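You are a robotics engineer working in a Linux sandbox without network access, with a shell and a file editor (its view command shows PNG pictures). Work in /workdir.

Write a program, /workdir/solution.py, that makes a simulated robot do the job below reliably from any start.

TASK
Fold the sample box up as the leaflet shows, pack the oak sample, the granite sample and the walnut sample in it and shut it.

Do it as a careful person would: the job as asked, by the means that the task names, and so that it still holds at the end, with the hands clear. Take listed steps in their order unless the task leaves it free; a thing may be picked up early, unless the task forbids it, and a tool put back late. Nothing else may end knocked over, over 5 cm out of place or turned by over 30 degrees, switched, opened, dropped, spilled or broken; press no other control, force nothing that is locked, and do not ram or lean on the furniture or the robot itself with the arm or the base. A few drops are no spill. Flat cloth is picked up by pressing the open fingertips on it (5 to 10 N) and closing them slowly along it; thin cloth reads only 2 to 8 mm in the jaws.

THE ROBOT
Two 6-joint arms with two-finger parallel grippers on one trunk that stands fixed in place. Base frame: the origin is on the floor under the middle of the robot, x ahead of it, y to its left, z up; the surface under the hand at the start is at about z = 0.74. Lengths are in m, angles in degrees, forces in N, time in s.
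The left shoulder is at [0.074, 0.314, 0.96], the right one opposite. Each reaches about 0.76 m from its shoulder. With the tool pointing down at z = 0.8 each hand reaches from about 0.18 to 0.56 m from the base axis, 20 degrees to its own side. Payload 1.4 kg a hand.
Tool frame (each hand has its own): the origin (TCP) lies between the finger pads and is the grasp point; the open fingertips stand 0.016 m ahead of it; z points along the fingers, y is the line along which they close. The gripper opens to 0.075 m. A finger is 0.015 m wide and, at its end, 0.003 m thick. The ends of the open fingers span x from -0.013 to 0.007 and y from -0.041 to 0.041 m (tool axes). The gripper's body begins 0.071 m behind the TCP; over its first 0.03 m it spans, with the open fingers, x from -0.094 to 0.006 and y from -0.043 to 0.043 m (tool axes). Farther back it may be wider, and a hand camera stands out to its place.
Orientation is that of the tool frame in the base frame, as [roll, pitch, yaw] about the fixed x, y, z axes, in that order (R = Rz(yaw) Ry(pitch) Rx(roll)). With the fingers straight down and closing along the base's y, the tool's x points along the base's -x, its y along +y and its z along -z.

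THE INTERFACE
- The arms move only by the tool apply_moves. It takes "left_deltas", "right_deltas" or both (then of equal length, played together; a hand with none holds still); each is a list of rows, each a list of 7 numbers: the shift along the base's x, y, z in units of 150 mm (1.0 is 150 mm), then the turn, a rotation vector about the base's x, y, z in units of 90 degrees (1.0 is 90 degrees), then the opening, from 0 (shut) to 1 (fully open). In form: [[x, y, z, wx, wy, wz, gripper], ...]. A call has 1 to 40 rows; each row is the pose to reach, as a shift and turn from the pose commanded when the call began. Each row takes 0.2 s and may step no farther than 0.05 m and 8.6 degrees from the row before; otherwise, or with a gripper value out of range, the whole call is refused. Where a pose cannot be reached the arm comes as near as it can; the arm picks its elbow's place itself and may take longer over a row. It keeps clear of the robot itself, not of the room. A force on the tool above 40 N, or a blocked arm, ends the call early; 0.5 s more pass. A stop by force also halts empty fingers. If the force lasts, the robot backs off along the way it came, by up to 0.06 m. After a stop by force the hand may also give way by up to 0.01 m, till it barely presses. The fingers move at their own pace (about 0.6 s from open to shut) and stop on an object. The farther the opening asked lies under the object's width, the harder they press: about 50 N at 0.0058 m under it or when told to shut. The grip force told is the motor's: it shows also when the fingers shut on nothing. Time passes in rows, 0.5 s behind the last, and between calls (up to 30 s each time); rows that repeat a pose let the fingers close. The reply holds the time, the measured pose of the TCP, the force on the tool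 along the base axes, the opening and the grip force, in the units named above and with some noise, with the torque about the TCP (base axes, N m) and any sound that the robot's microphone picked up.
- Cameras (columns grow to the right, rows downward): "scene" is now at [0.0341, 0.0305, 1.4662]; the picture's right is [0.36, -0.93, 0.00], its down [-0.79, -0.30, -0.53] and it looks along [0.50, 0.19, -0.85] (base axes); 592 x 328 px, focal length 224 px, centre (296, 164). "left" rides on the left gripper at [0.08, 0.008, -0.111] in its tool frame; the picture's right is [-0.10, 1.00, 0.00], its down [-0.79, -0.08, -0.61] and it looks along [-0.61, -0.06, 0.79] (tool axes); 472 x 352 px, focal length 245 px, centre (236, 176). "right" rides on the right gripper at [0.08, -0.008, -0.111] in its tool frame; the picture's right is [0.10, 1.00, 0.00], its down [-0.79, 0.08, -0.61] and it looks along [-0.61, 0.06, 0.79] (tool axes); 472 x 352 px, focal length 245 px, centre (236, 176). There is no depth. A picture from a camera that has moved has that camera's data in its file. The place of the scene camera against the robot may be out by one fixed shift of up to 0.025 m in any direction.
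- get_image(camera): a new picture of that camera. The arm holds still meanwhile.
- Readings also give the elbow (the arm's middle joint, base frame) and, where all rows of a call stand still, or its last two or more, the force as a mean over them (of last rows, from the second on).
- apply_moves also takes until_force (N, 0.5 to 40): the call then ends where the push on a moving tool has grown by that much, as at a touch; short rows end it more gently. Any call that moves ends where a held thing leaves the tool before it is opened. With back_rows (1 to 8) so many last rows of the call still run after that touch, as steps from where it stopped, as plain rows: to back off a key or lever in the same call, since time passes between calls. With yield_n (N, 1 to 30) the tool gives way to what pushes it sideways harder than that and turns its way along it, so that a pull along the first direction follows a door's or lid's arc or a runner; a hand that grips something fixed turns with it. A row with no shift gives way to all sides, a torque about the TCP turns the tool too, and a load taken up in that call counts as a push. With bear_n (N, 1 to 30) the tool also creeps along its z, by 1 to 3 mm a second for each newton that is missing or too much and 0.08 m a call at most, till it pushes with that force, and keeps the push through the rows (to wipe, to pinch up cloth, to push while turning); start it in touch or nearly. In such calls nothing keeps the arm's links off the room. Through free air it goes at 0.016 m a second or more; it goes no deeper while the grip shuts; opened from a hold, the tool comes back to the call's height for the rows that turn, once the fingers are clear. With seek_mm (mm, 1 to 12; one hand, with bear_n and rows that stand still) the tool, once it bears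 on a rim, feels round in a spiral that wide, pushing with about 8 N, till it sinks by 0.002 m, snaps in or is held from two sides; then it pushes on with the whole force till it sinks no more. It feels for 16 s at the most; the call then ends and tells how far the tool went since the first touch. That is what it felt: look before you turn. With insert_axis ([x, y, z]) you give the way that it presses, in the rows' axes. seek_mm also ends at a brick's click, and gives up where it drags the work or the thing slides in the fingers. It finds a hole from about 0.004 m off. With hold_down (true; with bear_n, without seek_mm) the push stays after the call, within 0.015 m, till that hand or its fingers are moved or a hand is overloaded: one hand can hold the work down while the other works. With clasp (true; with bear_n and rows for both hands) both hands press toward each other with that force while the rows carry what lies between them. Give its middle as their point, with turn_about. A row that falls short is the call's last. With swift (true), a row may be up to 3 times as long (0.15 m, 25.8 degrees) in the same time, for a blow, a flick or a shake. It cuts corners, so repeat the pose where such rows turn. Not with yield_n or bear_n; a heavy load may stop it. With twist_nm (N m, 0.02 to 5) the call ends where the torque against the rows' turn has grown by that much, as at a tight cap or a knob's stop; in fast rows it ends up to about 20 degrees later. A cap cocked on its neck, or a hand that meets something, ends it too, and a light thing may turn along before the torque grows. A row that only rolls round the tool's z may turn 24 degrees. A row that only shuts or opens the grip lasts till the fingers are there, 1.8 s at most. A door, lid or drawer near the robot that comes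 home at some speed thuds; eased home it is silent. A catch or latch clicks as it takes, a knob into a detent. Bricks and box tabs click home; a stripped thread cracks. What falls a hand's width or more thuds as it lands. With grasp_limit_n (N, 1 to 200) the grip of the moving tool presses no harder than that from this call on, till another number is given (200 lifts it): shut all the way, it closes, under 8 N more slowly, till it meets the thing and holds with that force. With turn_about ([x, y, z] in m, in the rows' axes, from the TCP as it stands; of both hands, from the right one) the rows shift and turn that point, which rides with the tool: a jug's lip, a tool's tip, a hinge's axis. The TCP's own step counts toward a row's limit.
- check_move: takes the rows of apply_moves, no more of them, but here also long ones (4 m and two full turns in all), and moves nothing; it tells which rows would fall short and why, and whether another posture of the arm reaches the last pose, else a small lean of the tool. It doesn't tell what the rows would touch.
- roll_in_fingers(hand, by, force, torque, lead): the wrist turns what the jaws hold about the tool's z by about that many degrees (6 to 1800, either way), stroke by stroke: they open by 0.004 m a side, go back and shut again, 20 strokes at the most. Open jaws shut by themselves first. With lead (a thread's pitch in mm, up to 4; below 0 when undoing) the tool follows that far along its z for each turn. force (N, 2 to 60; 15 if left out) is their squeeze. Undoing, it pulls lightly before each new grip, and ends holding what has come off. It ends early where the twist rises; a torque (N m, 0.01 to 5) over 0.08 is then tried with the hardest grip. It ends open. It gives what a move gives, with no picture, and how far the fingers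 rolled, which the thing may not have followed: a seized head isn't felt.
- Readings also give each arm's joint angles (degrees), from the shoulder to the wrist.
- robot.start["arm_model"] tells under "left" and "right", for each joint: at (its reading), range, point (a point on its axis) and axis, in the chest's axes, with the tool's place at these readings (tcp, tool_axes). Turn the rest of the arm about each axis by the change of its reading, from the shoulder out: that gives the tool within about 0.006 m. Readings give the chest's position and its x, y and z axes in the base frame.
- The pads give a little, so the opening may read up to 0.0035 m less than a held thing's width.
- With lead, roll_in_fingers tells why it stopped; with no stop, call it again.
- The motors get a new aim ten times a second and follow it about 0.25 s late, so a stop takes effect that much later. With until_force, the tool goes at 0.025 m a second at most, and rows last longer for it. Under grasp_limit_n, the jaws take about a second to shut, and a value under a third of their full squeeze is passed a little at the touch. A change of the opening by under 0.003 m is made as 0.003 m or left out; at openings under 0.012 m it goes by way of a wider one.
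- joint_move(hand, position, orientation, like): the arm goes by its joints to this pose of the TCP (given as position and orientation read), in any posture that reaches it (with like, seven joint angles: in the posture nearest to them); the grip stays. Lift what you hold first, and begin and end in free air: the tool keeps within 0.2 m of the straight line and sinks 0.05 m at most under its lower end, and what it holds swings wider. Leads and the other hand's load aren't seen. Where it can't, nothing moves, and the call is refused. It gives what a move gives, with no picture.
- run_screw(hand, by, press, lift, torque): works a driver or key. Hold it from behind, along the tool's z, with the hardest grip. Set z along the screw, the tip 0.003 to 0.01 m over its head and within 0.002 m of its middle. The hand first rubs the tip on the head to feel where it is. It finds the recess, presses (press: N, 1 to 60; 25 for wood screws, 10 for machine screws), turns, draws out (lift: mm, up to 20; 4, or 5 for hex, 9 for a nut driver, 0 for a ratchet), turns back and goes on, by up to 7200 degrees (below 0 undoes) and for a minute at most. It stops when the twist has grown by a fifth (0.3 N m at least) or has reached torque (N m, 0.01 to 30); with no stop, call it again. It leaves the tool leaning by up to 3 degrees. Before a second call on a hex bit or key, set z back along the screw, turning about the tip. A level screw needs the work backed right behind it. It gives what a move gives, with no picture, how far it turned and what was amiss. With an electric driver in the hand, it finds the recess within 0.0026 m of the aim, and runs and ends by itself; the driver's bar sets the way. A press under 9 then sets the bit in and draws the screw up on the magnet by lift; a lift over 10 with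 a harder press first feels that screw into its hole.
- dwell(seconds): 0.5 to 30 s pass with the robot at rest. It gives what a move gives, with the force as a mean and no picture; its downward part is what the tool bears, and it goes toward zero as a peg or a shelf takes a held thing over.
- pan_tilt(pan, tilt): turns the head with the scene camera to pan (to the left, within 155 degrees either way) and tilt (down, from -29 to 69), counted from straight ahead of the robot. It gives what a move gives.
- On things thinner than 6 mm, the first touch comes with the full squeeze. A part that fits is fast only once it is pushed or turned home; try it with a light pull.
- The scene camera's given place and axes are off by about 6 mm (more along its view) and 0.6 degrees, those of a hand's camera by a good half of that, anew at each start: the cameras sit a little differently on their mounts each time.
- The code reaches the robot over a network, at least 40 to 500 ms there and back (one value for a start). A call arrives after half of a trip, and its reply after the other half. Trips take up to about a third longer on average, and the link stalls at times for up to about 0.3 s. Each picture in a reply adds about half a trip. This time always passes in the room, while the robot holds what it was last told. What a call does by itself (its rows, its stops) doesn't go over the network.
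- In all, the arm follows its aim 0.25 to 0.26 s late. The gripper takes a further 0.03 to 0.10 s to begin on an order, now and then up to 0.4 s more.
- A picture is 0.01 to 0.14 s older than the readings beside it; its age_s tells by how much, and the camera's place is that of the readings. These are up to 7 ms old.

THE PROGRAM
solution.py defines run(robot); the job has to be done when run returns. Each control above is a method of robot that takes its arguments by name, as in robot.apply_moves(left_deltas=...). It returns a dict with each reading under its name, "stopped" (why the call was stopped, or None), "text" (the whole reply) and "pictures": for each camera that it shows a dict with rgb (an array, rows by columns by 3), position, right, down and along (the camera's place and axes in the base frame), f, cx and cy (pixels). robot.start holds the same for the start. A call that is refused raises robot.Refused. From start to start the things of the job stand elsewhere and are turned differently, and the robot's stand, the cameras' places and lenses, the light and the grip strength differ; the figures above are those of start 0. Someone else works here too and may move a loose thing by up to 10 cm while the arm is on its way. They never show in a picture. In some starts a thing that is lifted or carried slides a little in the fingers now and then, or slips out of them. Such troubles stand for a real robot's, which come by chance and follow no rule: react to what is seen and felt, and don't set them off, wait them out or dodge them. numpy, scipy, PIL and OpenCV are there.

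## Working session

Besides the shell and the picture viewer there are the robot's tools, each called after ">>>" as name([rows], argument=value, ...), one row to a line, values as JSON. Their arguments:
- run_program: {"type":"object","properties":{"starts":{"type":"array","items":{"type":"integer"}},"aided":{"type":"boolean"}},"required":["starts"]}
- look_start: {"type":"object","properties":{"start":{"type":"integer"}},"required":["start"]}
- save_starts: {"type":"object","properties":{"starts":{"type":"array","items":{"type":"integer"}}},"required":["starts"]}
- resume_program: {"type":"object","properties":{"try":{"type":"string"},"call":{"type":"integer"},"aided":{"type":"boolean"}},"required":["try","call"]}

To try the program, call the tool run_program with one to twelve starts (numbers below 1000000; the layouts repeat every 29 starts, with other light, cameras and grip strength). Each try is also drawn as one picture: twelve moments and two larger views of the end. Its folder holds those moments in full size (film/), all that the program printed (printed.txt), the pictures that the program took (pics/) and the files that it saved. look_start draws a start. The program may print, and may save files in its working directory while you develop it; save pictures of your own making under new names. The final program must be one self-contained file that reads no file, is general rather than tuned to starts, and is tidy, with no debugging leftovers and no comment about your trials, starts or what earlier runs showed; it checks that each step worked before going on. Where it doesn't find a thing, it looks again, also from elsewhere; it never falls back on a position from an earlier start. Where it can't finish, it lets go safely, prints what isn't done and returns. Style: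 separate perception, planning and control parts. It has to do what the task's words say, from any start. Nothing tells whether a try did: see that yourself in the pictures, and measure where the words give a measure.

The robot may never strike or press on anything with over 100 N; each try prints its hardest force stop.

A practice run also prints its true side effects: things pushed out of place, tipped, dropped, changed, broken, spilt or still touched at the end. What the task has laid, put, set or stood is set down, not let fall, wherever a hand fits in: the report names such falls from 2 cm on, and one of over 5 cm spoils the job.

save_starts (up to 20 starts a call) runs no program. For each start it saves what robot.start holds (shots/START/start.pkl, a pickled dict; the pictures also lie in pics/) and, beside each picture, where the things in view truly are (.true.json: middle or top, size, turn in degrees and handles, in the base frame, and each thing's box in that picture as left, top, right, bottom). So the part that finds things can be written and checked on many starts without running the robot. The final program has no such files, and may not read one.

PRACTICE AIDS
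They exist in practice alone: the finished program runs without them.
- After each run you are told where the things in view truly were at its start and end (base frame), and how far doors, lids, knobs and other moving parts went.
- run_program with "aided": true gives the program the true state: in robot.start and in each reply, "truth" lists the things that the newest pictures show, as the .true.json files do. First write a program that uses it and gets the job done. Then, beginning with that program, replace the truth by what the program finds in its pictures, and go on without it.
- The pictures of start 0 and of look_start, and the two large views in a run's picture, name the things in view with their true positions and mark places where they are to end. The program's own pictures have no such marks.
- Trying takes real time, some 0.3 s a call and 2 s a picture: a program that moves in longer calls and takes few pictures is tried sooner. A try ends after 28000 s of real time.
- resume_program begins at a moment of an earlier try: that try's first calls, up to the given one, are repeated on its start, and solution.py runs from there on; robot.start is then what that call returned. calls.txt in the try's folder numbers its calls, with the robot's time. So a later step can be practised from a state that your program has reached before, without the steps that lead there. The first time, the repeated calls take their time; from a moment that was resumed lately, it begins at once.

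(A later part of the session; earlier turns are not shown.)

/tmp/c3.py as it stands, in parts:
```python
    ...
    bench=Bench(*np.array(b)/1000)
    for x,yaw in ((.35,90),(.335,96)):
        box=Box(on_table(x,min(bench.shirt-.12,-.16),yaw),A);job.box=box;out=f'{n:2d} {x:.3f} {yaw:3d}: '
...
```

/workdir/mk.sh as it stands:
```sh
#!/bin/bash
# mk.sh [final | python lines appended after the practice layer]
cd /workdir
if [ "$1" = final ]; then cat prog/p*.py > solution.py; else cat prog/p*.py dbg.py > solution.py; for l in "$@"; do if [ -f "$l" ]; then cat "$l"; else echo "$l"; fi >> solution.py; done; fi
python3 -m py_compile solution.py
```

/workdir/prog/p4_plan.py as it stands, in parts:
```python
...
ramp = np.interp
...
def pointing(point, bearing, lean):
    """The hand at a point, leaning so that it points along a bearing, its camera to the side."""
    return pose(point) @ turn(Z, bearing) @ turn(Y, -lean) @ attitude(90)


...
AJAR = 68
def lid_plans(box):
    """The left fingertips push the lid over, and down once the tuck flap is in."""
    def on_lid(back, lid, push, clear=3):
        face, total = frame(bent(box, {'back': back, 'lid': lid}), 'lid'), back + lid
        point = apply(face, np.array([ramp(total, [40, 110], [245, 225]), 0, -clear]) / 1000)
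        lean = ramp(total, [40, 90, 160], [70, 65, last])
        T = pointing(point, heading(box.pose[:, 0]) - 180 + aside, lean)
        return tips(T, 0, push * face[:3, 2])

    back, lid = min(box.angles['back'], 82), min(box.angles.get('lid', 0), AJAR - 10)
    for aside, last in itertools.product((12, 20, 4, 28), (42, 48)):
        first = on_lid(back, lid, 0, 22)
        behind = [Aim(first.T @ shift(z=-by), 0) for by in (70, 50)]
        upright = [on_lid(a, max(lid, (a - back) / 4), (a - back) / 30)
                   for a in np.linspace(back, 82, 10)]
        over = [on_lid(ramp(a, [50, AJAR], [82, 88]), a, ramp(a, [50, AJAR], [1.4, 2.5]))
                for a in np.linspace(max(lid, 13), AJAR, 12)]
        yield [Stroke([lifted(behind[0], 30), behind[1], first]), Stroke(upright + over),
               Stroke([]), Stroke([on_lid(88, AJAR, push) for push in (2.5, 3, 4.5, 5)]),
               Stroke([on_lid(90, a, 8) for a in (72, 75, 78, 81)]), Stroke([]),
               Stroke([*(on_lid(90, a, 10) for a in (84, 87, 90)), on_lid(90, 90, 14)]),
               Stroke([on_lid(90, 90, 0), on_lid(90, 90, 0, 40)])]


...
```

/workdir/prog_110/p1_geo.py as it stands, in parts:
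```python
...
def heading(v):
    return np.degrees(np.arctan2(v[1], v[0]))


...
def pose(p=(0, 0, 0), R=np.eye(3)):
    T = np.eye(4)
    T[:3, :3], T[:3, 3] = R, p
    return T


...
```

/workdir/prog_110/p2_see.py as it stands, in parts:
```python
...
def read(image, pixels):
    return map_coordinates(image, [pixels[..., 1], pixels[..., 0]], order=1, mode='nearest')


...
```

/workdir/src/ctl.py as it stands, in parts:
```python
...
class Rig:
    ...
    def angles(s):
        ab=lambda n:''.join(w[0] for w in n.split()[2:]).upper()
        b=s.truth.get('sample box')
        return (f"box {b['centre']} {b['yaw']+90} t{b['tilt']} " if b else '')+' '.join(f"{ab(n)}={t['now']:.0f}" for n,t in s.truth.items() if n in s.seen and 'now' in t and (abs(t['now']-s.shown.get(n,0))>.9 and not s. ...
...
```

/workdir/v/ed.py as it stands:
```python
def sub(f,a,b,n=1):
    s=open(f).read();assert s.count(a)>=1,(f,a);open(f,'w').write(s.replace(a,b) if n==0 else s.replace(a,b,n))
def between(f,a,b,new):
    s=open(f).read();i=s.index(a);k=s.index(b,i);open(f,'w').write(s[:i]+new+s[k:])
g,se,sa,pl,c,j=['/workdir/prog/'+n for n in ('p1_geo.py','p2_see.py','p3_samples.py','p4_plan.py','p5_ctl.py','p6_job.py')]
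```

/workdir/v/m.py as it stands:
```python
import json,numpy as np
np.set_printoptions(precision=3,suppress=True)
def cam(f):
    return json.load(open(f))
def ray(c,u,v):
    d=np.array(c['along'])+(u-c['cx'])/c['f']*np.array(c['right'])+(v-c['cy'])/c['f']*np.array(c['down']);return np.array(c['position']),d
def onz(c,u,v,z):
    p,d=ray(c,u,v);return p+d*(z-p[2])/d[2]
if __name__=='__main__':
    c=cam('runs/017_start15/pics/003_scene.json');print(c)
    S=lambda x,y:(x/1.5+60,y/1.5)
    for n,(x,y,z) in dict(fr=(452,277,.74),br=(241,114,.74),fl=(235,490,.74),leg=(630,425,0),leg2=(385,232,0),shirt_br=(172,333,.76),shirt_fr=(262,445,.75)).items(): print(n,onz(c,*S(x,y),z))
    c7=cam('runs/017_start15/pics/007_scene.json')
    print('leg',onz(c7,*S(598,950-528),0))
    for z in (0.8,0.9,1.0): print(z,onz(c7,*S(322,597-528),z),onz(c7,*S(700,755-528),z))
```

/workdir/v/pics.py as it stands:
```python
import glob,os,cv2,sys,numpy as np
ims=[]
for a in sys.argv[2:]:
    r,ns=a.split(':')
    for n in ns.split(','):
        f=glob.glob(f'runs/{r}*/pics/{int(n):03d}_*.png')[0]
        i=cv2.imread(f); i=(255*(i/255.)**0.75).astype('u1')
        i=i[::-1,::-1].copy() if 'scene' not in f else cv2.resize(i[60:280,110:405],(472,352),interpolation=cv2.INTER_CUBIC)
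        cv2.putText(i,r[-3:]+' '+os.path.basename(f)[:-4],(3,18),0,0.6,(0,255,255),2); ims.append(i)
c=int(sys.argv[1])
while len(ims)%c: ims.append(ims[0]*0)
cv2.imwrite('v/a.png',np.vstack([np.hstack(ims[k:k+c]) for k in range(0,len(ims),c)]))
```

```bash
cd /workdir; head -12 runs/111_start212/log.txt | cut -c1-260; cat > /tmp/e.py <<'EOF'
exec(open('/workdir/v/ed.py').read())
sub(pl,'''    """The left fingertips push the lid over, and down once the tuck flap is in."""
''','''    """The left fingertips push the lid over, and down once the tuck flap is in.

    The more the lid points toward the robot, the less the hand slants, to keep clear of the body.
    """
''')
sub(pl,"        T = pointing(point, heading(box.pose[:, 0]) - 180 + aside, lean)\n","        T = pointing(point, yaw - 180 + ramp(yaw, [90, 98], [12, -4]) + aside, lean)\n")
sub(pl,'''    back, lid = min(box.angles['back'], 82), min(box.angles.get('lid', 0), AJAR - 10)
    for aside, last in itertools.product((12, 20, 4, 28), (42, 48)):
''','''    back, lid = min(box.angles['back'], 82), min(box.angles.get('lid', 0), AJAR - 10)
    yaw = heading(box.pose[:, 0])
    for aside, last in itertools.product((0, -8, 8, 16, -16), (42, 48)):
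''')
EOF
python3 /tmp/e.py; sed -i 's/for x,yaw in ((.35,90),(.335,96))/for x,yaw in ((.335,96),(.35,99))/' /tmp/c3.py; python3 /tmp/c3.py | cut -c1-45; python3 v/pics.py 4 110_start216:229,230,243,256,269,282,295,305,309,312,327,340 2>&1 | tail -1
```

```text
[0] STEP 0 finding the blank 0s
[4]   track 225 0.75 0.1s
[4] search at 0.321 -0.192 -7 off [ 1.  15.3] 0.4 t0
[8] check: right hand would fall short: (row 8: the arm would meet the robot's body; short by 0.004 m and 2.0 degrees; no clear posture reach
[37] calibration 10 [  0.1  -0.3   0.8   1.6   1.   -0.5   0.7   0.9  -0.7  -0.3  -0.6   0.   -1.7  -0.8 -11.6   0.   -0.2  -0.1]
[39]   track 225 0.75 0.1s
[39] search at 0.321 -0.192 -7 off [ 1.  15.2] 0.4 t0
[39] bench [ 178. -474.   14.  194.  474.] gauge [-9.9 -1.3] head [ -7.2 -14.4  -8.4]
[79] DONE
[79] {'apply_moves': [20, 34.2], 'pan_tilt': [2, 2.6], 'get_image': [12, 5.3], 'check_move': [45, 11.9]}
 3 0.335  96: carry 0 lid 0 tuck 0 | l 108 pi
 3 0.350  99: carry 0 lid 0 tuck 0 | l 106 pi
 5 0.335  96: carry 0 lid 0 tuck 0 | r  32 pi
 5 0.350  99: carry 0 lid 0 tuck 0 | r  28 pi
 8 0.335  96: carry 0 lid 0 tuck 0 | l 145 pi
 8 0.350  99: carry 0 lid 0 tuck 0 | l 143 pi
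11 0.335  96: carry 0 lid 0 tuck 0 | l  76 pi
11 0.350  99: carry 0 lid 0 tuck 0 | l  73 pi
21 0.335  96: carry 0 lid 0 tuck 0 | l 100 pi
21 0.350  99: carry 0 lid 0 tuck 0 | l  97 pi
23 0.335  96: carry 0 lid 0 tuck 0 | l  78 pi
23 0.350  99: carry 0 lid 0 tuck 0 | l  73 pi
28 0.335  96: carry 0 lid 0 tuck 0 | l 124 pi
28 0.350  99: carry 0 lid 0 tuck 0 | l 120 pi
19 0.335  96: carry 0 lid 0 tuck 0 | l  90 pi
19 0.350  99: carry 0 lid 0 tuck 0 | l  88 pi
10 0.335  96: carry 0 lid 0 tuck 0 | l 151 pi
10 0.350  99: carry 0 lid 0 tuck 0 | l 149 pi
IndexError: list index out of range
```

```bash
cd /workdir; python3 v/pics.py 4 110_start216:209,227,240,253,266,279,292,305,312,327,340,354; python3 - <<'EOF'
L=[l.split() for l in open('/workdir/runs/110_start216/calls.txt')];t=[float(l[1]) for l in L]
print(' '.join({'check_move':'c','get_image':f'I{l[0]}','pan_tilt':'P'}.get(l[3],f'{b-a:.1f}') for l,a,b in list(zip(L[1:],t,t[1:]))[26:330]))
EOF
```

```text
c 3.1 I30 3.8 2.4 6.5 c 3.8 I36 c 3.6 I39 c 2.8 I42 3.7 7.1 6.2 c 3.8 I48 c 3.7 I51 c 2.9 I54 3.8 7.0 6.5 c 3.9 I60 c 3.6 I63 c 2.9 I66 3.7 7.0 6.5 c 3.8 I72 c 3.7 I75 c 2.7 I78 3.8 7.0 8.3 c 3.8 I84 c 3.7 I87 c 2.7 I90 1.7 2.3 5.9 2.2 1.5 c 3.7 I98 c 3.9 I101 c 2.6 I104 3.7 2.3 8.7 0.8 c 3.8 I111 c 3.9 I114 c 2.6 I117 3.8 2.4 8.5 c 3.8 I123 c 3.9 I126 c 2.7 I129 3.8 2.3 8.2 c 4.1 I135 c 3.9 I138 c 2.7 I141 3.7 2.3 8.5 c 4.1 I147 c 3.9 I150 c 2.7 I153 3.8 2.4 6.5 c 3.9 I159 c 3.8 I162 c 2.7 I165 3.7 2.1 6.4 c 3.7 I171 c 3.8 I174 c 2.6 I177 3.7 7.3 2.1 1.6 1.5 c 1.8 c 4.3 1.1 I188 c 3.9 I191 c 2.7 I194 3.7 2.3 6.5 c 3.6 I200 c 3.9 I203 c 2.8 I206 3.8 2.4 6.5 c 3.6 I212 c 3.9 I215 c 2.7 I218 3.7 2.3 8.3 c 3.9 I224 c 3.8 I227 c 2.6 I230 3.8 2.2 8.7 c 3.7 I236 c 3.9 I239 c 2.6 I242 3.8 2.4 8.5 c 3.6 I248 c 3.9 I251 c 2.5 I254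 3.7 2.3 8.3 c 4.0 I260 c 3.9 I263 4.4 c 1.9 I267 c 3.6 I270 c 2.5 I273 1.8 2.2 2.4 2.5 1.5 c 3.6 I281 c 3.7 I284 c 2.7 I287 3.8 2.6 8.3 c 4.1 I293 c 3.9 I296 c 2.5 I299 1.8 2.4 3.5 1.9 1.4 c 3.2 I307 c 4.3 I310 3.3 3.5 I313 2.1 I315 2.5 I317 3.2 I319 2.7 I321 2.9 I323 2.8 I325 1.9 I327 2.1 I329 3.9 c
```

View /workdir/v/a.png

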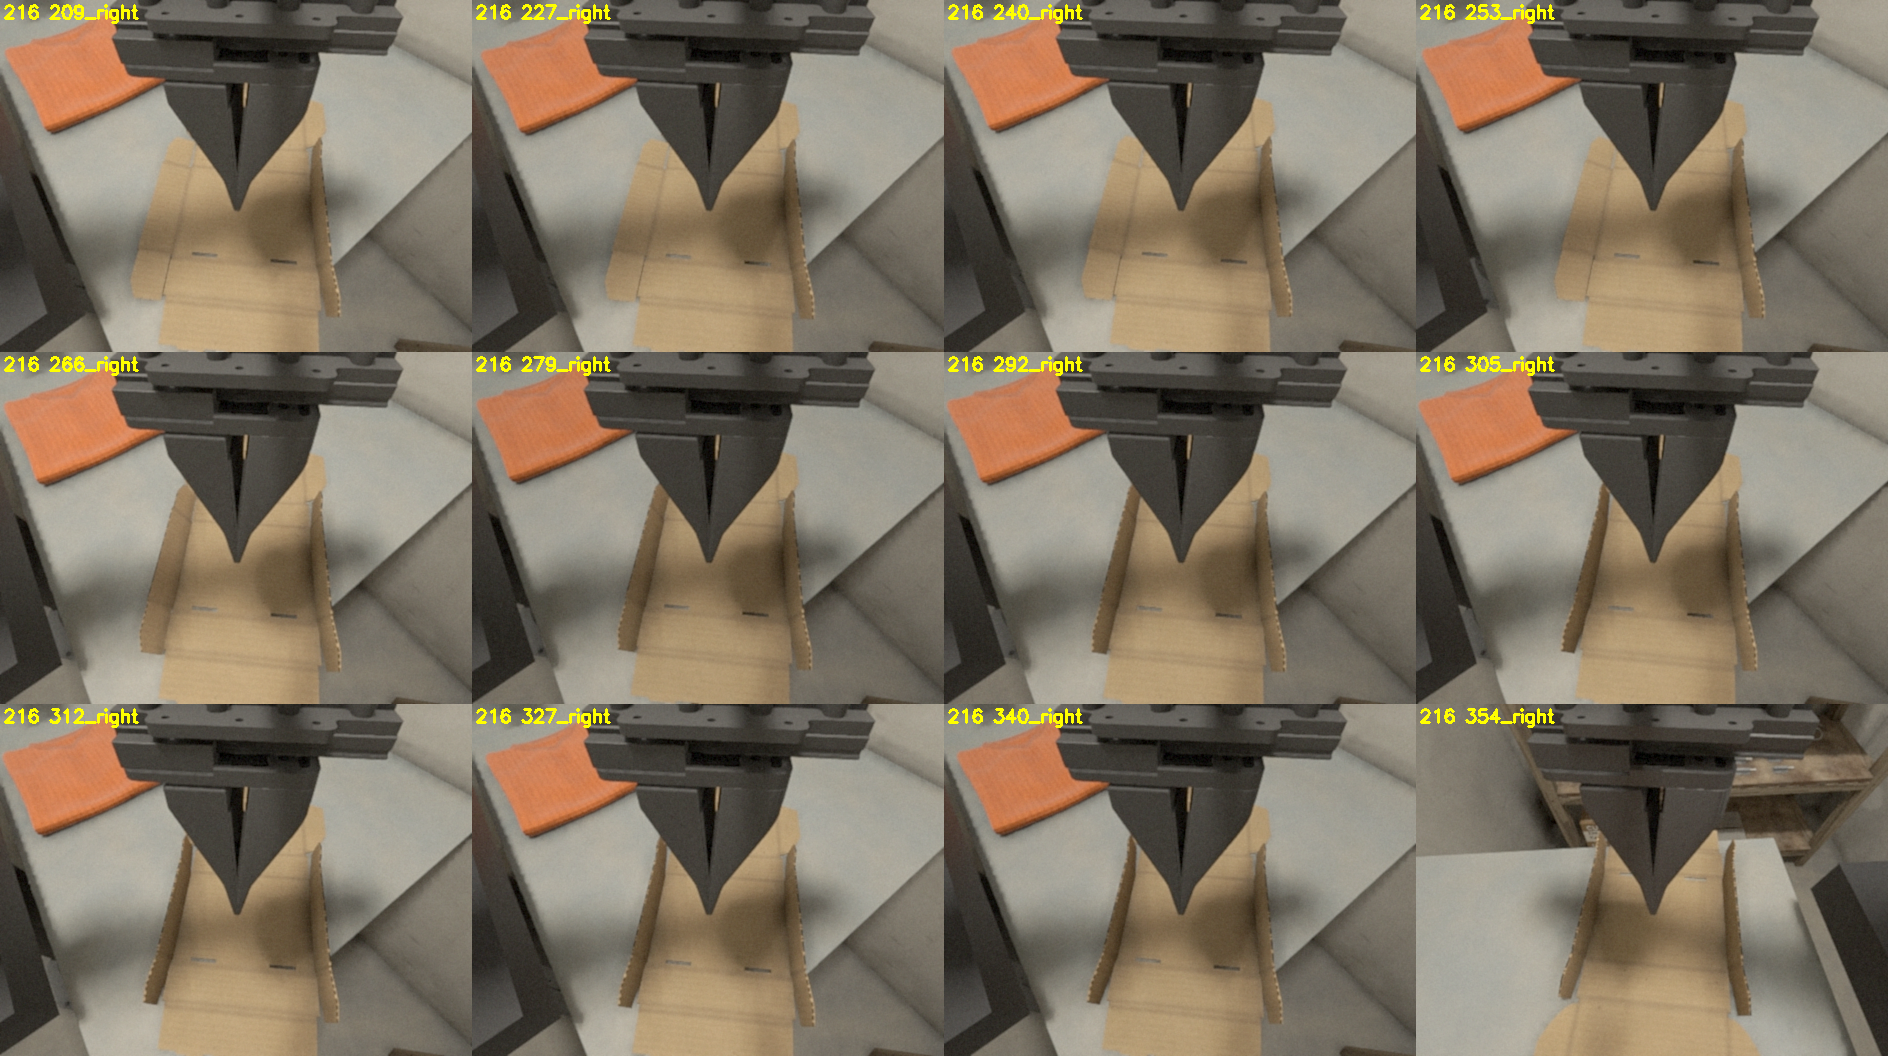

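```bash
cd /workdir; ./mk.sh final; awk 'length>100' solution.py; diff -r prog prog_110; rm -rf prog_112; cp -r prog prog_112; md5sum solution.py
```

```text
diff -r prog/p4_plan.py prog_110/p4_plan.py
90c90
<     for pull in (0, 0.03, -0.03, 0.06, -0.06, 0.09):
---
>     for pull in (0, 0.03, 0.06, 0.09):
639,642c639
<     """The left fingertips push the lid over, and down once the tuck flap is in.
< 
<     The more the lid points toward the robot, the less the hand slants, to keep clear of the body.
<     """
---
>     """The left fingertips push the lid over, and down once the tuck flap is in."""
647c644
<         T = pointing(point, yaw - 180 + ramp(yaw, [90, 98], [12, -4]) + aside, lean)
---
>         T = pointing(point, heading(box.pose[:, 0]) - 180 + aside, lean)
651,652c648
<     yaw = heading(box.pose[:, 0])
<     for aside, last in itertools.product((0, -8, 8, 16, -16), (42, 48)):
---
>     for aside, last in itertools.product((12, 20, 4, 28), (42, 48)):
diff -r prog/p6_job.py prog_110/p6_job.py
135d134
<         """Calibrates an arm from those of its views that it can get to."""
138,141c137,141
<             with contextlib.suppress(Trouble):
<                 plan = self.rig.choose(arm, calibration_views(arm.chain, point, view))
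<                 self.rig.travel(arm, plan[0].aims[0])
<                 pictures.append(self.rig.picture(arm))
---
>             for plan in calibration_views(arm.chain, point, view):
>                 if arm.chain.follows([plan[0].aims[0].T], arm.last.q):
>                     self.rig.travel(arm, plan[0].aims[0])
>                     pictures.append(self.rig.picture(arm))
>                     break
fe11c384e7954184f1266975d945c0cc  solution.py
```

>>> run_program(starts=[224,225,226,227,228,229,230,231,232,233,234,235])

```text
start 224: the program ran to its end; ended at 1432 s after 706 calls; force stops 0; side effects: none; picture: runs/112_start224/film.png
truly, at the start (base frame, m): sample box middle [0.445, -0.369, 0.741], turned -113.0 degrees; oak sample middle [0.53, 0.194, 0.758], turned -179.0 degrees; sample box inside top [0.446, -0.37, 0.743], turned -113.0 degrees; granite sample middle [0.532, 0.088, 0.758], turned -179.0 degrees; walnut sample middle [0.534, -0.018, 0.758], turned -179.0 degrees; sample box inner wall middle [0.301, -0.309, 0.741], turned to -0.0 degrees (shut 90.0, open 0.0); sample box wall top middle [0.326, -0.319, 0.741], turned to -0.0 degrees (shut 90.0, open 0.0); sample box front wall middle [0.351, -0.33, 0.741], turned to -0.0 degrees (shut 90.0, open 0.0); sample box left front ear middle [0.399, -0.213, 0.741], turned to -0.0 degrees (shut 90.0, open 0.0); sample box left side middle [0.494, -0.253, 0.741], turned to 0.0 degrees (shut 90.0, open 0.0); sample box right front ear middle [0.301, -0.446, 0.741], turned to -0.0 degrees (shut 90.0, open 0.0); sample box right side middle [0.396, -0.486, 0.741], turned to 0.0 degrees (shut 90.0, open 0.0); sample box back wall middle [0.538, -0.409, 0.741],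 turned to -0.0 degrees (shut 90.0, open 0.0); sample box left back ear middle [0.586, -0.292, 0.741], turned to 0.0 degrees (shut 90.0, open 0.0); orange work t-shirt middle [0.337, 0.073, 0.751], its own corners (two of the hem, then the upper outer ends) [[0.292, 0.23, 0.749], [0.384, 0.23, 0.75], [0.437, 0.128, 0.75], [0.236, 0.128, 0.75]], the middle of its top edge [0.337, 0.256, 0.742], 28% lying open; sample box leaflet middle [0.704, 0.41, 0.875], turned -90.0 degrees
truly, at the end (base frame, m): sample box middle [0.334, -0.205, 0.741], turned 7.0 degrees; oak sample middle [0.395, -0.207, 0.752], turned -172.0 degrees; sample box inside top [0.334, -0.203, 0.743], turned 7.0 degrees; granite sample middle [0.341, -0.219, 0.752], turned -179.0 degrees; walnut sample middle [0.277, -0.207, 0.752], turned -173.0 degrees; sample box wall top middle [0.343, -0.278, 0.791], turned to 89.6 degrees (shut 90.0, open 0.0); sample box front wall middle [0.343, -0.281, 0.766], turned to 89.4 degrees (shut 90.0, open 0.0); sample box inner wall middle [0.342, -0.274, 0.766], turned to 89.6 degrees (shut 90.0, open 0.0); sample box lid flap middle [0.342, -0.269, 0.768], turned to 86.4 degrees (shut 90.0, open 0.0); orange work t-shirt middle [0.337, 0.073, 0.751], its own corners (two of the hem, then the upper outer ends) [[0.292, 0.23, 0.749], [0.384, 0.23, 0.75], [0.437, 0.128, 0.75], [0.236, 0.128, 0.75]], the middle of its top edge [0.337, 0.256, 0.742], 28% lying open; sample box left side middle [0.233, -0.216, 0.766], turned to 89.7 degrees (shut 90.0, open 0.0); sample box left lid wing middle [0.238, -0.211, 0.771], turned to 90.9 degrees (shut 90.0, open 0.0); sample box lid middle [0.333, -0.198, 0.789], turned to 93.3 degrees (shut 90.0, open 0.0); sample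 box right side middle [0.435, -0.193, 0.766], turned to 91.0 degrees (shut 90.0, open 0.0); sample box left back ear middle [0.252, -0.14, 0.766], turned to 89.4 degrees (shut 90.0, open 0.0); sample box back wall middle [0.325, -0.127, 0.766], turned to 87.5 degrees (shut 90.0, open 0.0)
truly, parts that move: sample box inner wall turns from 90 (shut) to 0 (open) degrees: -0 at the start, -0 to 109.7 on the way, 89.6 at the end; sample box wall top turns from 90 (shut) to 0 (open) degrees: -0 at the start, -0 to 98.4 on the way, 89.6 at the end; sample box front wall turns from 90 (shut) to 0 (open) degrees: -0 at the start, -0 to 90.9 on the way, 89.4 at the end; sample box left front ear turns from 90 (shut) to 0 (open) degrees: -0 at the start, -11.5 to 162.6 on the way, 89.6 at the end; sample box left side turns from 90 (shut) to 0 (open) degrees: 0 at the start, 0 to 96.2 on the way, 89.7 at the end; sample box right front ear turns from 90 (shut) to 0 (open) degrees: -0 at the start, -9 to 164.6 on the way, 89.6 at the end; sample box right side turns from 90 (shut) to 0 (open) degrees: 0 at the start, 0 to 95.4 on the way, 91 at the end; sample box back wall turns from 90 (shut) to 0 (open) degrees: -0 at the start, -0.1 to 90.5 on the way, 87.5 at the end

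start 225: the program ran to its end; ended at 1286 s after 664 calls; force stops 1, the hardest at 40 N; side effects: none; picture: runs/112_start225/film.png
truly, at the start (base frame, m): sample box middle [0.4, -0.203, 0.741], turned -127.0 degrees; oak sample middle [0.597, 0.28, 0.758], turned 168.0 degrees; sample box inside top [0.401, -0.204, 0.743], turned -127.0 degrees; granite sample middle [0.576, 0.176, 0.758], turned 168.0 degrees; walnut sample middle [0.555, 0.072, 0.758], turned 168.0 degrees; sample box inner wall middle [0.274, -0.11, 0.741], turned to -0.0 degrees (shut 90.0, open 0.0); sample box wall top middle [0.296, -0.126, 0.741], turned to -0.0 degrees (shut 90.0, open 0.0); sample box front wall middle [0.318, -0.143, 0.741], turned to -0.0 degrees (shut 90.0, open 0.0); sample box left front ear middle [0.393, -0.041, 0.741], turned to -0.0 degrees (shut 90.0, open 0.0); sample box right front ear middle [0.242, -0.243, 0.741], turned to -0.0 degrees (shut 90.0, open 0.0); sample box left side middle [0.475, -0.102, 0.741], turned to 0.0 degrees (shut 90.0, open 0.0); sample box right side middle [0.324, -0.305, 0.741], turned to 0.0 degrees (shut 90.0, open 0.0); orange work t-shirt middle [0.337, 0.223, 0.751], its own corners (two of the hem, then the upper outer ends) [[0.292, 0.38, 0.749], [0.384, 0.38, 0.75], [0.437, 0.278, 0.75], [0.236, 0.278, 0.75]], the middle of its top edge [0.337, 0.406, 0.742], 28% lying open; sample box back wall middle [0.481, -0.264, 0.741], turned to -0.0 degrees (shut 90.0, open 0.0); sample box left back ear middle [0.556, -0.162, 0.741], turned to 0.0 degrees (shut 90.0, open 0.0); sample box right back ear middle [0.405, -0.365, 0.741], turned to 0.0 degrees (shut 90.0, open 0.0)
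truly, at the end (base frame, m): sample box inside top [0.342, -0.167, 0.743], turned 5.0 degrees; walnut sample middle [0.285, -0.166, 0.752], turned -174.0 degrees; orange work t-shirt middle [0.337, 0.223, 0.751], its own corners (two of the hem, then the upper outer ends) [[0.292, 0.38, 0.749], [0.384, 0.38, 0.75], [0.437, 0.278, 0.75], [0.236, 0.278, 0.75]], the middle of its top edge [0.337, 0.406, 0.742], 28% lying open; sample box wall top middle [0.348, -0.242, 0.791], turned to 89.1 degrees (shut 90.0, open 0.0); sample box front wall middle [0.349, -0.245, 0.766], turned to 89.4 degrees (shut 90.0, open 0.0); sample box inner wall middle [0.348, -0.238, 0.767], turned to 90.1 degrees (shut 90.0, open 0.0); sample box lid flap middle [0.348, -0.233, 0.764], turned to 84.7 degrees (shut 90.0, open 0.0); sample box left side middle [0.241, -0.177, 0.766], turned to 89.7 degrees (shut 90.0, open 0.0); sample box lid middle [0.341, -0.161, 0.787], turned to 95.0 degrees (shut 90.0, open 0.0); sample board middle [0.576, 0.176, 0.744], turned 168.0 degrees; sample box right lid wing middle [0.438, -0.155, 0.768], turned to 91.1 degrees (shut 90.0, open 0.0); sample box right side middle [0.443, -0.159, 0.766], turned to 90.2 degrees (shut 90.0, open 0.0); sample box back wall middle [0.335, -0.091, 0.766], turned to 87.6 degrees (shut 90.0, open 0.0)
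truly, parts that move: sample box inner wall turns from 90 (shut) to 0 (open) degrees: -0 at the start, -0.8 to 108.6 on the way, 90.1 at the end; sample box wall top turns from 90 (shut) to 0 (open) degrees: -0 at the start, -0.6 to 98.1 on the way, 89.1 at the end; sample box front wall turns from 90 (shut) to 0 (open) degrees: -0 at the start, -0 to 91.3 on the way, 89.4 at the end; sample box left front ear turns from 90 (shut) to 0 (open) degrees: -0 at the start, -9.4 to 158.9 on the way, 89.6 at the end; sample box right front ear turns from 90 (shut) to 0 (open) degrees: -0 at the start, -11 to 162.3 on the way, 89.6 at the end; sample box left side turns from 90 (shut) to 0 (open) degrees: 0 at the start, 0 to 92.3 on the way, 89.7 at the end; sample box right side turns from 90 (shut) to 0 (open) degrees: 0 at the start, 0 to 92.8 on the way, 90.2 at the end; sample box back wall turns from 90 (shut) to 0 (open) degrees: -0 at the start, -0.2 to 90.5 on the way, 87.6 at the end

start 226: the program ran to its end; ended at 1502 s after 668 calls; force stops 0; side effects: none; picture: runs/112_start226/film.png
truly, at the start (base frame, m): sample box middle [0.447, -0.277, 0.741], turned -89.0 degrees; oak sample middle [0.541, 0.181, 0.758], turned 179.0 degrees; sample box inside top [0.449, -0.277, 0.743], turned -89.0 degrees; granite sample middle [0.539, 0.075, 0.758], turned 179.0 degrees; walnut sample middle [0.538, -0.031, 0.758], turned 179.0 degrees; sample box inner wall middle [0.291, -0.28, 0.741], turned to -0.0 degrees (shut 90.0, open 0.0); sample box wall top middle [0.318, -0.279, 0.741], turned to -0.0 degrees (shut 90.0, open 0.0); sample box front wall middle [0.346, -0.279, 0.741], turned to -0.0 degrees (shut 90.0, open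 0.0); sample box left front ear middle [0.343, -0.153, 0.741], turned to -0.0 degrees (shut 90.0, open 0.0); sample box right front ear middle [0.347, -0.405, 0.741], turned to -0.0 degrees (shut 90.0, open 0.0); sample box left side middle [0.445, -0.151, 0.741], turned to 0.0 degrees (shut 90.0, open 0.0); sample box right side middle [0.45, -0.403, 0.741], turned to 0.0 degrees (shut 90.0, open 0.0); sample box back wall middle [0.549, -0.275, 0.741], turned to -0.0 degrees (shut 90.0, open 0.0); sample box left back ear middle [0.546, -0.149, 0.741], turned to 0.0 degrees (shut 90.0, open 0.0); orange work t-shirt middle [0.337, 0.123, 0.751], its own corners (two of the hem, then the upper outer ends) [[0.292, 0.28, 0.749], [0.384, 0.28, 0.75], [0.437, 0.178, 0.75], [0.236, 0.178, 0.75]], the middle of its top edge [0.337, 0.306, 0.742], 28% lying open; sample box lid middle [0.645, -0.274, 0.741], turned to 0.0 degrees (shut 90.0, open 0.0)
truly, at the end (base frame, m): walnut sample middle [0.279, -0.164, 0.752], turned -175.0 degrees; sample box wall top middle [0.343, -0.237, 0.791], turned to 89.2 degrees (shut 90.0, open 0.0); orange work t-shirt middle [0.337, 0.123, 0.751], its own corners (two of the hem, then the upper outer ends) [[0.292, 0.28, 0.749], [0.384, 0.28, 0.75], [0.437, 0.178, 0.75], [0.236, 0.178, 0.75]], the middle of its top edge [0.337, 0.306, 0.742], 28% lying open; sample box front wall middle [0.343, -0.24, 0.766], turned to 89.4 degrees (shut 90.0, open 0.0); sample box inner wall middle [0.342, -0.233, 0.767], turned to 89.9 degrees (shut 90.0, open 0.0); sample box lid flap middle [0.342, -0.229, 0.767], turned to 85.7 degrees (shut 90.0, open 0.0); sample box left side middle [0.234, -0.174, 0.766], turned to 89.7 degrees (shut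 90.0, open 0.0); sample box left lid wing middle [0.24, -0.169, 0.77], turned to 93.5 degrees (shut 90.0, open 0.0); sample box lid middle [0.335, -0.157, 0.789], turned to 94.0 degrees (shut 90.0, open 0.0); sample box right side middle [0.436, -0.154, 0.766], turned to 90.5 degrees (shut 90.0, open 0.0); sample board middle [0.539, 0.075, 0.744], turned 179.0 degrees; sample box back wall middle [0.328, -0.086, 0.766], turned to 87.5 degrees (shut 90.0, open 0.0)
truly, parts that move: sample box inner wall turns from 90 (shut) to 0 (open) degrees: -0 at the start, -0 to 109.7 on the way, 89.9 at the end; sample box wall top turns from 90 (shut) to 0 (open) degrees: -0 at the start, -0 to 98.4 on the way, 89.2 at the end; sample box front wall turns from 90 (shut) to 0 (open) degrees: -0 at the start, -0.2 to 90.8 on the way, 89.4 at the end; sample box left front ear turns from 90 (shut) to 0 (open) degrees: -0 at the start, -10.7 to 161.5 on the way, 89.6 at the end; sample box right front ear turns from 90 (shut) to 0 (open) degrees: -0 at the start, -11.1 to 165.1 on the way, 89.6 at the end; sample box left side turns from 90 (shut) to 0 (open) degrees: 0 at the start, 0 to 93.4 on the way, 89.7 at the end; sample box right side turns from 90 (shut) to 0 (open) degrees: 0 at the start, 0 to 93.2 on the way, 90.5 at the end; sample box back wall turns from 90 (shut) to 0 (open) degrees: -0 at the start, -0.3 to 90.5 on the way, 87.5 at the end

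start 227: the program ran to its end; ended at 1268 s after 676 calls; force stops 1, the hardest at 40 N; side effects: none; picture: runs/112_start227/film.png
truly, at the start (base frame, m): sample box middle [0.377, -0.146, 0.742], turned -119.0 degrees; oak sample middle [0.578, 0.23, 0.758], turned -179.0 degrees; sample box inside top [0.379, -0.147, 0.744], turned -119.0 degrees; granite sample middle [0.58, 0.124, 0.758], turned -179.0 degrees; walnut sample middle [0.581, 0.018, 0.758], turned -179.0 degrees; orange work t-shirt middle [0.337, 0.173, 0.751], its own corners (two of the hem, then the upper outer ends) [[0.292, 0.33, 0.749], [0.384, 0.33, 0.75], [0.437, 0.228, 0.75], [0.236, 0.228, 0.75]], the middle of its top edge [0.337, 0.356, 0.742], 28% lying open; sample box right side middle [0.316, -0.256, 0.742], turned to 0.0 degrees (shut 90.0, open 0.0); sample box front wall middle [0.289, -0.097, 0.743], turned to -0.0 degrees (shut 90.0, open 0.0); sample box back wall middle [0.466, -0.195, 0.742], turned to 0.1 degrees (shut 90.0, open 0.0); sample box right front ear middle [0.226, -0.206, 0.743], turned to -0.0 degrees (shut 90.0, open 0.0); sample box left front ear middle [0.349, 0.014, 0.743], turned to 1.6 degrees (shut 90.0, open 0.0); sample box right back ear middle [0.404, -0.305, 0.742], turned to 0.1 degrees (shut 90.0, open 0.0); sample box wall top middle [0.264, -0.083, 0.743], turned to 0.0 degrees (shut 90.0, open 0.0); sample box inner wall middle [0.241, -0.07, 0.743], turned to 0.0 degrees (shut 90.0, open 0.0); sample box left side middle [0.439, -0.036, 0.742], turned to 0.0 degrees (shut 90.0, open 0.0); sample box lid middle [0.549, -0.242, 0.742], turned to 0.1 degrees (shut 90.0, open 0.0)
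truly, at the end (base frame, m): sample box middle [0.349, -0.16, 0.741], turned 7.0 degrees; oak sample middle [0.41, -0.15, 0.752], turned -174.0 degrees; sample box inside top [0.349, -0.159, 0.743], turned 7.0 degrees; granite sample middle [0.352, -0.159, 0.752], turned -173.0 degrees; walnut sample middle [0.294, -0.169, 0.752], turned -173.0 degrees; orange work t-shirt middle [0.347, 0.187, 0.752], its own corners (two of the hem, then the upper outer ends) [[0.276, 0.343, 0.747], [0.382, 0.344, 0.757], [0.438, 0.261, 0.749], [0.238, 0.234, 0.75]], the middle of its top edge [0.355, 0.347, 0.749], 26% lying open; sample box wall top middle [0.358, -0.233, 0.791], turned to 89.0 degrees (shut 90.0, open 0.0); sample box front wall middle [0.358, -0.237, 0.766], turned to 89.4 degrees (shut 90.0, open 0.0); sample box inner wall middle [0.357, -0.23, 0.767], turned to 90.1 degrees (shut 90.0, open 0.0); sample box lid flap middle [0.357, -0.225, 0.767], turned to 86.0 degrees (shut 90.0, open 0.0); sample box left side middle [0.248, -0.172, 0.766], turned to 89.6 degrees (shut 90.0, open 0.0); sample box left lid wing middle [0.252, -0.167, 0.77], turned to 90.4 degrees (shut 90.0, open 0.0); sample box lid middle [0.348, -0.153, 0.789], turned to 93.6 degrees (shut 90.0, open 0.0); sample box right side middle [0.45, -0.149, 0.766], turned to 89.7 degrees (shut 90.0, open 0.0); sample box left back ear middle [0.267, -0.096, 0.766], turned to 89.4 degrees (shut 90.0, open 0.0); sample board middle [0.563, 0.117, 0.744], turned -170.0 degrees
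truly, parts that move: sample box right side turns from 90 (shut) to 0 (open) degrees: 0 at the start, 0 to 92.6 on the way, 89.7 at the end; sample box front wall turns from 90 (shut) to 0 (open) degrees: -0 at the start, -0.5 to 90.8 on the way, 89.4 at the end; sample box back wall turns from 90 (shut) to 0 (open) degrees: 0.1 at the start, -1.6 to 90.5 on the way, 87.5 at the end; sample box right front ear turns from 90 (shut) to 0 (open) degrees: -0 at the start, -13.2 to 164.9 on the way, 89.6 at the end; sample box left front ear turns from 90 (shut) to 0 (open) degrees: 1.6 at the start, -9.4 to 161.4 on the way, 89.6 at the end; sample box right back ear turns from 90 (shut) to 0 (open) degrees: 0.1 at the start, -13.2 to 162.9 on the way, 86.3 at the end; sample box wall top turns from 90 (shut) to 0 (open) degrees: 0 at the start, 0 to 98 on the way, 89 at the end; sample box inner wall turns from 90 (shut) to 0 (open) degrees: 0 at the start, 0 to 110.4 on the way, 90.1 at the end

start 228: the program ran to its end; ended at 1709 s after 827 calls; force stops 1, the hardest at 40 N; side effects: none; picture: runs/112_start228/film.png
truly, at the start (base frame, m): sample box middle [0.43, -0.274, 0.741], turned -84.0 degrees; oak sample middle [0.564, 0.184, 0.758], turned 178.0 degrees; sample box inside top [0.432, -0.274, 0.743], turned -84.0 degrees; granite sample middle [0.561, 0.078, 0.758], turned 178.0 degrees; walnut sample middle [0.557, -0.027, 0.758], turned 178.0 degrees; sample box left front ear middle [0.316, -0.159, 0.741], turned to -0.0 degrees (shut 90.0, open 0.0); sample box front wall middle [0.329, -0.284, 0.741], turned to -0.0 degrees (shut 90.0, open 0.0); sample box wall top middle [0.302, -0.287, 0.741], turned to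 -0.0 degrees (shut 90.0, open 0.0); sample box left side middle [0.417, -0.148, 0.741], turned to 0.0 degrees (shut 90.0, open 0.0); sample box inner wall middle [0.274, -0.29, 0.741], turned to -0.0 degrees (shut 90.0, open 0.0); sample box left back ear middle [0.518, -0.138, 0.741], turned to 0.0 degrees (shut 90.0, open 0.0); sample box back wall middle [0.531, -0.264, 0.741], turned to -0.0 degrees (shut 90.0, open 0.0); sample box right front ear middle [0.341, -0.41, 0.741], turned to -0.0 degrees (shut 90.0, open 0.0); sample box right side middle [0.443, -0.399, 0.741], turned to 0.0 degrees (shut 90.0, open 0.0); sample box right back ear middle [0.543, -0.389, 0.741], turned to 0.0 degrees (shut 90.0, open 0.0); sample box left lid wing middle [0.618, -0.138, 0.741], turned to 0.0 degrees (shut 90.0, open 0.0)
truly, at the end (base frame, m): walnut sample middle [0.288, -0.167, 0.752], turned -175.0 degrees; orange work t-shirt middle [0.337, 0.123, 0.751], its own corners (two of the hem, then the upper outer ends) [[0.292, 0.28, 0.749], [0.384, 0.28, 0.75], [0.437, 0.178, 0.75], [0.236, 0.178, 0.75]], the middle of its top edge [0.337, 0.306, 0.742], 28% lying open; sample box wall top middle [0.351, -0.236, 0.791], turned to 89.1 degrees (shut 90.0, open 0.0); sample box front wall middle [0.351, -0.24, 0.766], turned to 89.4 degrees (shut 90.0, open 0.0); sample box inner wall middle [0.351, -0.233, 0.767], turned to 90.1 degrees (shut 90.0, open 0.0); sample box lid flap middle [0.35, -0.228, 0.767], turned to 85.9 degrees (shut 90.0, open 0.0); sample box left side middle [0.243, -0.172, 0.766], turned to 89.6 degrees (shut 90.0, open 0.0); sample box left lid wing middle [0.247, -0.168, 0.77], turned to 90.8 degrees (shut 90.0, open 0.0); sample box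 lid middle [0.343, -0.156, 0.789], turned to 93.8 degrees (shut 90.0, open 0.0); sample box right side middle [0.445, -0.154, 0.766], turned to 90.7 degrees (shut 90.0, open 0.0); sample box back wall middle [0.337, -0.086, 0.766], turned to 87.5 degrees (shut 90.0, open 0.0); sample board middle [0.56, 0.078, 0.744], turned 178.0 degrees
truly, parts that move: sample box left front ear turns from 90 (shut) to 0 (open) degrees: -0 at the start, -7.8 to 160.7 on the way, 89.6 at the end; sample box front wall turns from 90 (shut) to 0 (open) degrees: -0 at the start, -0 to 90.8 on the way, 89.4 at the end; sample box wall top turns from 90 (shut) to 0 (open) degrees: -0 at the start, -0.1 to 98.2 on the way, 89.1 at the end; sample box left side turns from 90 (shut) to 0 (open) degrees: 0 at the start, 0 to 92.8 on the way, 89.6 at the end; sample box inner wall turns from 90 (shut) to 0 (open) degrees: -0 at the start, -0.2 to 109.7 on the way, 90.1 at the end; sample box left back ear turns from 90 (shut) to 0 (open) degrees: 0 at the start, -7.9 to 159.9 on the way, 89.4 at the end; sample box back wall turns from 90 (shut) to 0 (open) degrees: -0 at the start, -0.1 to 90.6 on the way, 87.5 at the end; sample box right front ear turns from 90 (shut) to 0 (open) degrees: -0 at the start, -6.7 to 162.8 on the way, 89.6 at the end

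start 229: the program ran to its end; ended at 1792 s after 888 calls; force stops 4, the hardest at 40 N; side effects: sample board was pushed out of place; picture: runs/112_start229/film.png
truly, at the start (base frame, m): sample box middle [0.397, -0.27, 0.741], turned -92.0 degrees; oak sample middle [0.571, 0.187, 0.758], turned -170.0 degrees; sample box inside top [0.399, -0.27, 0.743], turned -92.0 degrees; granite sample middle [0.589, 0.082, 0.758], turned -170.0 degrees; walnut sample middle [0.606, -0.023, 0.758], turned -170.0 degrees; sample box left front ear middle [0.3, -0.14, 0.741], turned to -0.0 degrees (shut 90.0, open 0.0); sample box front wall middle [0.296, -0.266, 0.741], turned to -0.0 degrees (shut 90.0, open 0.0); sample box left side middle [0.402, -0.144, 0.741], turned to 0.0 degrees (shut 90.0, open 0.0); sample box wall top middle [0.268, -0.265, 0.741], turned to -0.0 degrees (shut 90.0, open 0.0); sample box inner wall middle [0.241, -0.264, 0.741], turned to -0.0 degrees (shut 90.0, open 0.0); sample box left back ear middle [0.503, -0.148, 0.741], turned to 0.0 degrees (shut 90.0, open 0.0); sample box back wall middle [0.498, -0.274, 0.741], turned to -0.0 degrees (shut 90.0, open 0.0); sample box right front ear middle [0.29, -0.392, 0.741], turned to -0.0 degrees (shut 90.0, open 0.0); sample box right side middle [0.392, -0.396, 0.741], turned to 0.0 degrees (shut 90.0, open 0.0); sample box right back ear middle [0.493, -0.399, 0.741], turned to 0.0 degrees (shut 90.0, open 0.0); sample box left lid wing middle [0.602, -0.162, 0.741], turned to 0.0 degrees (shut 90.0, open 0.0)
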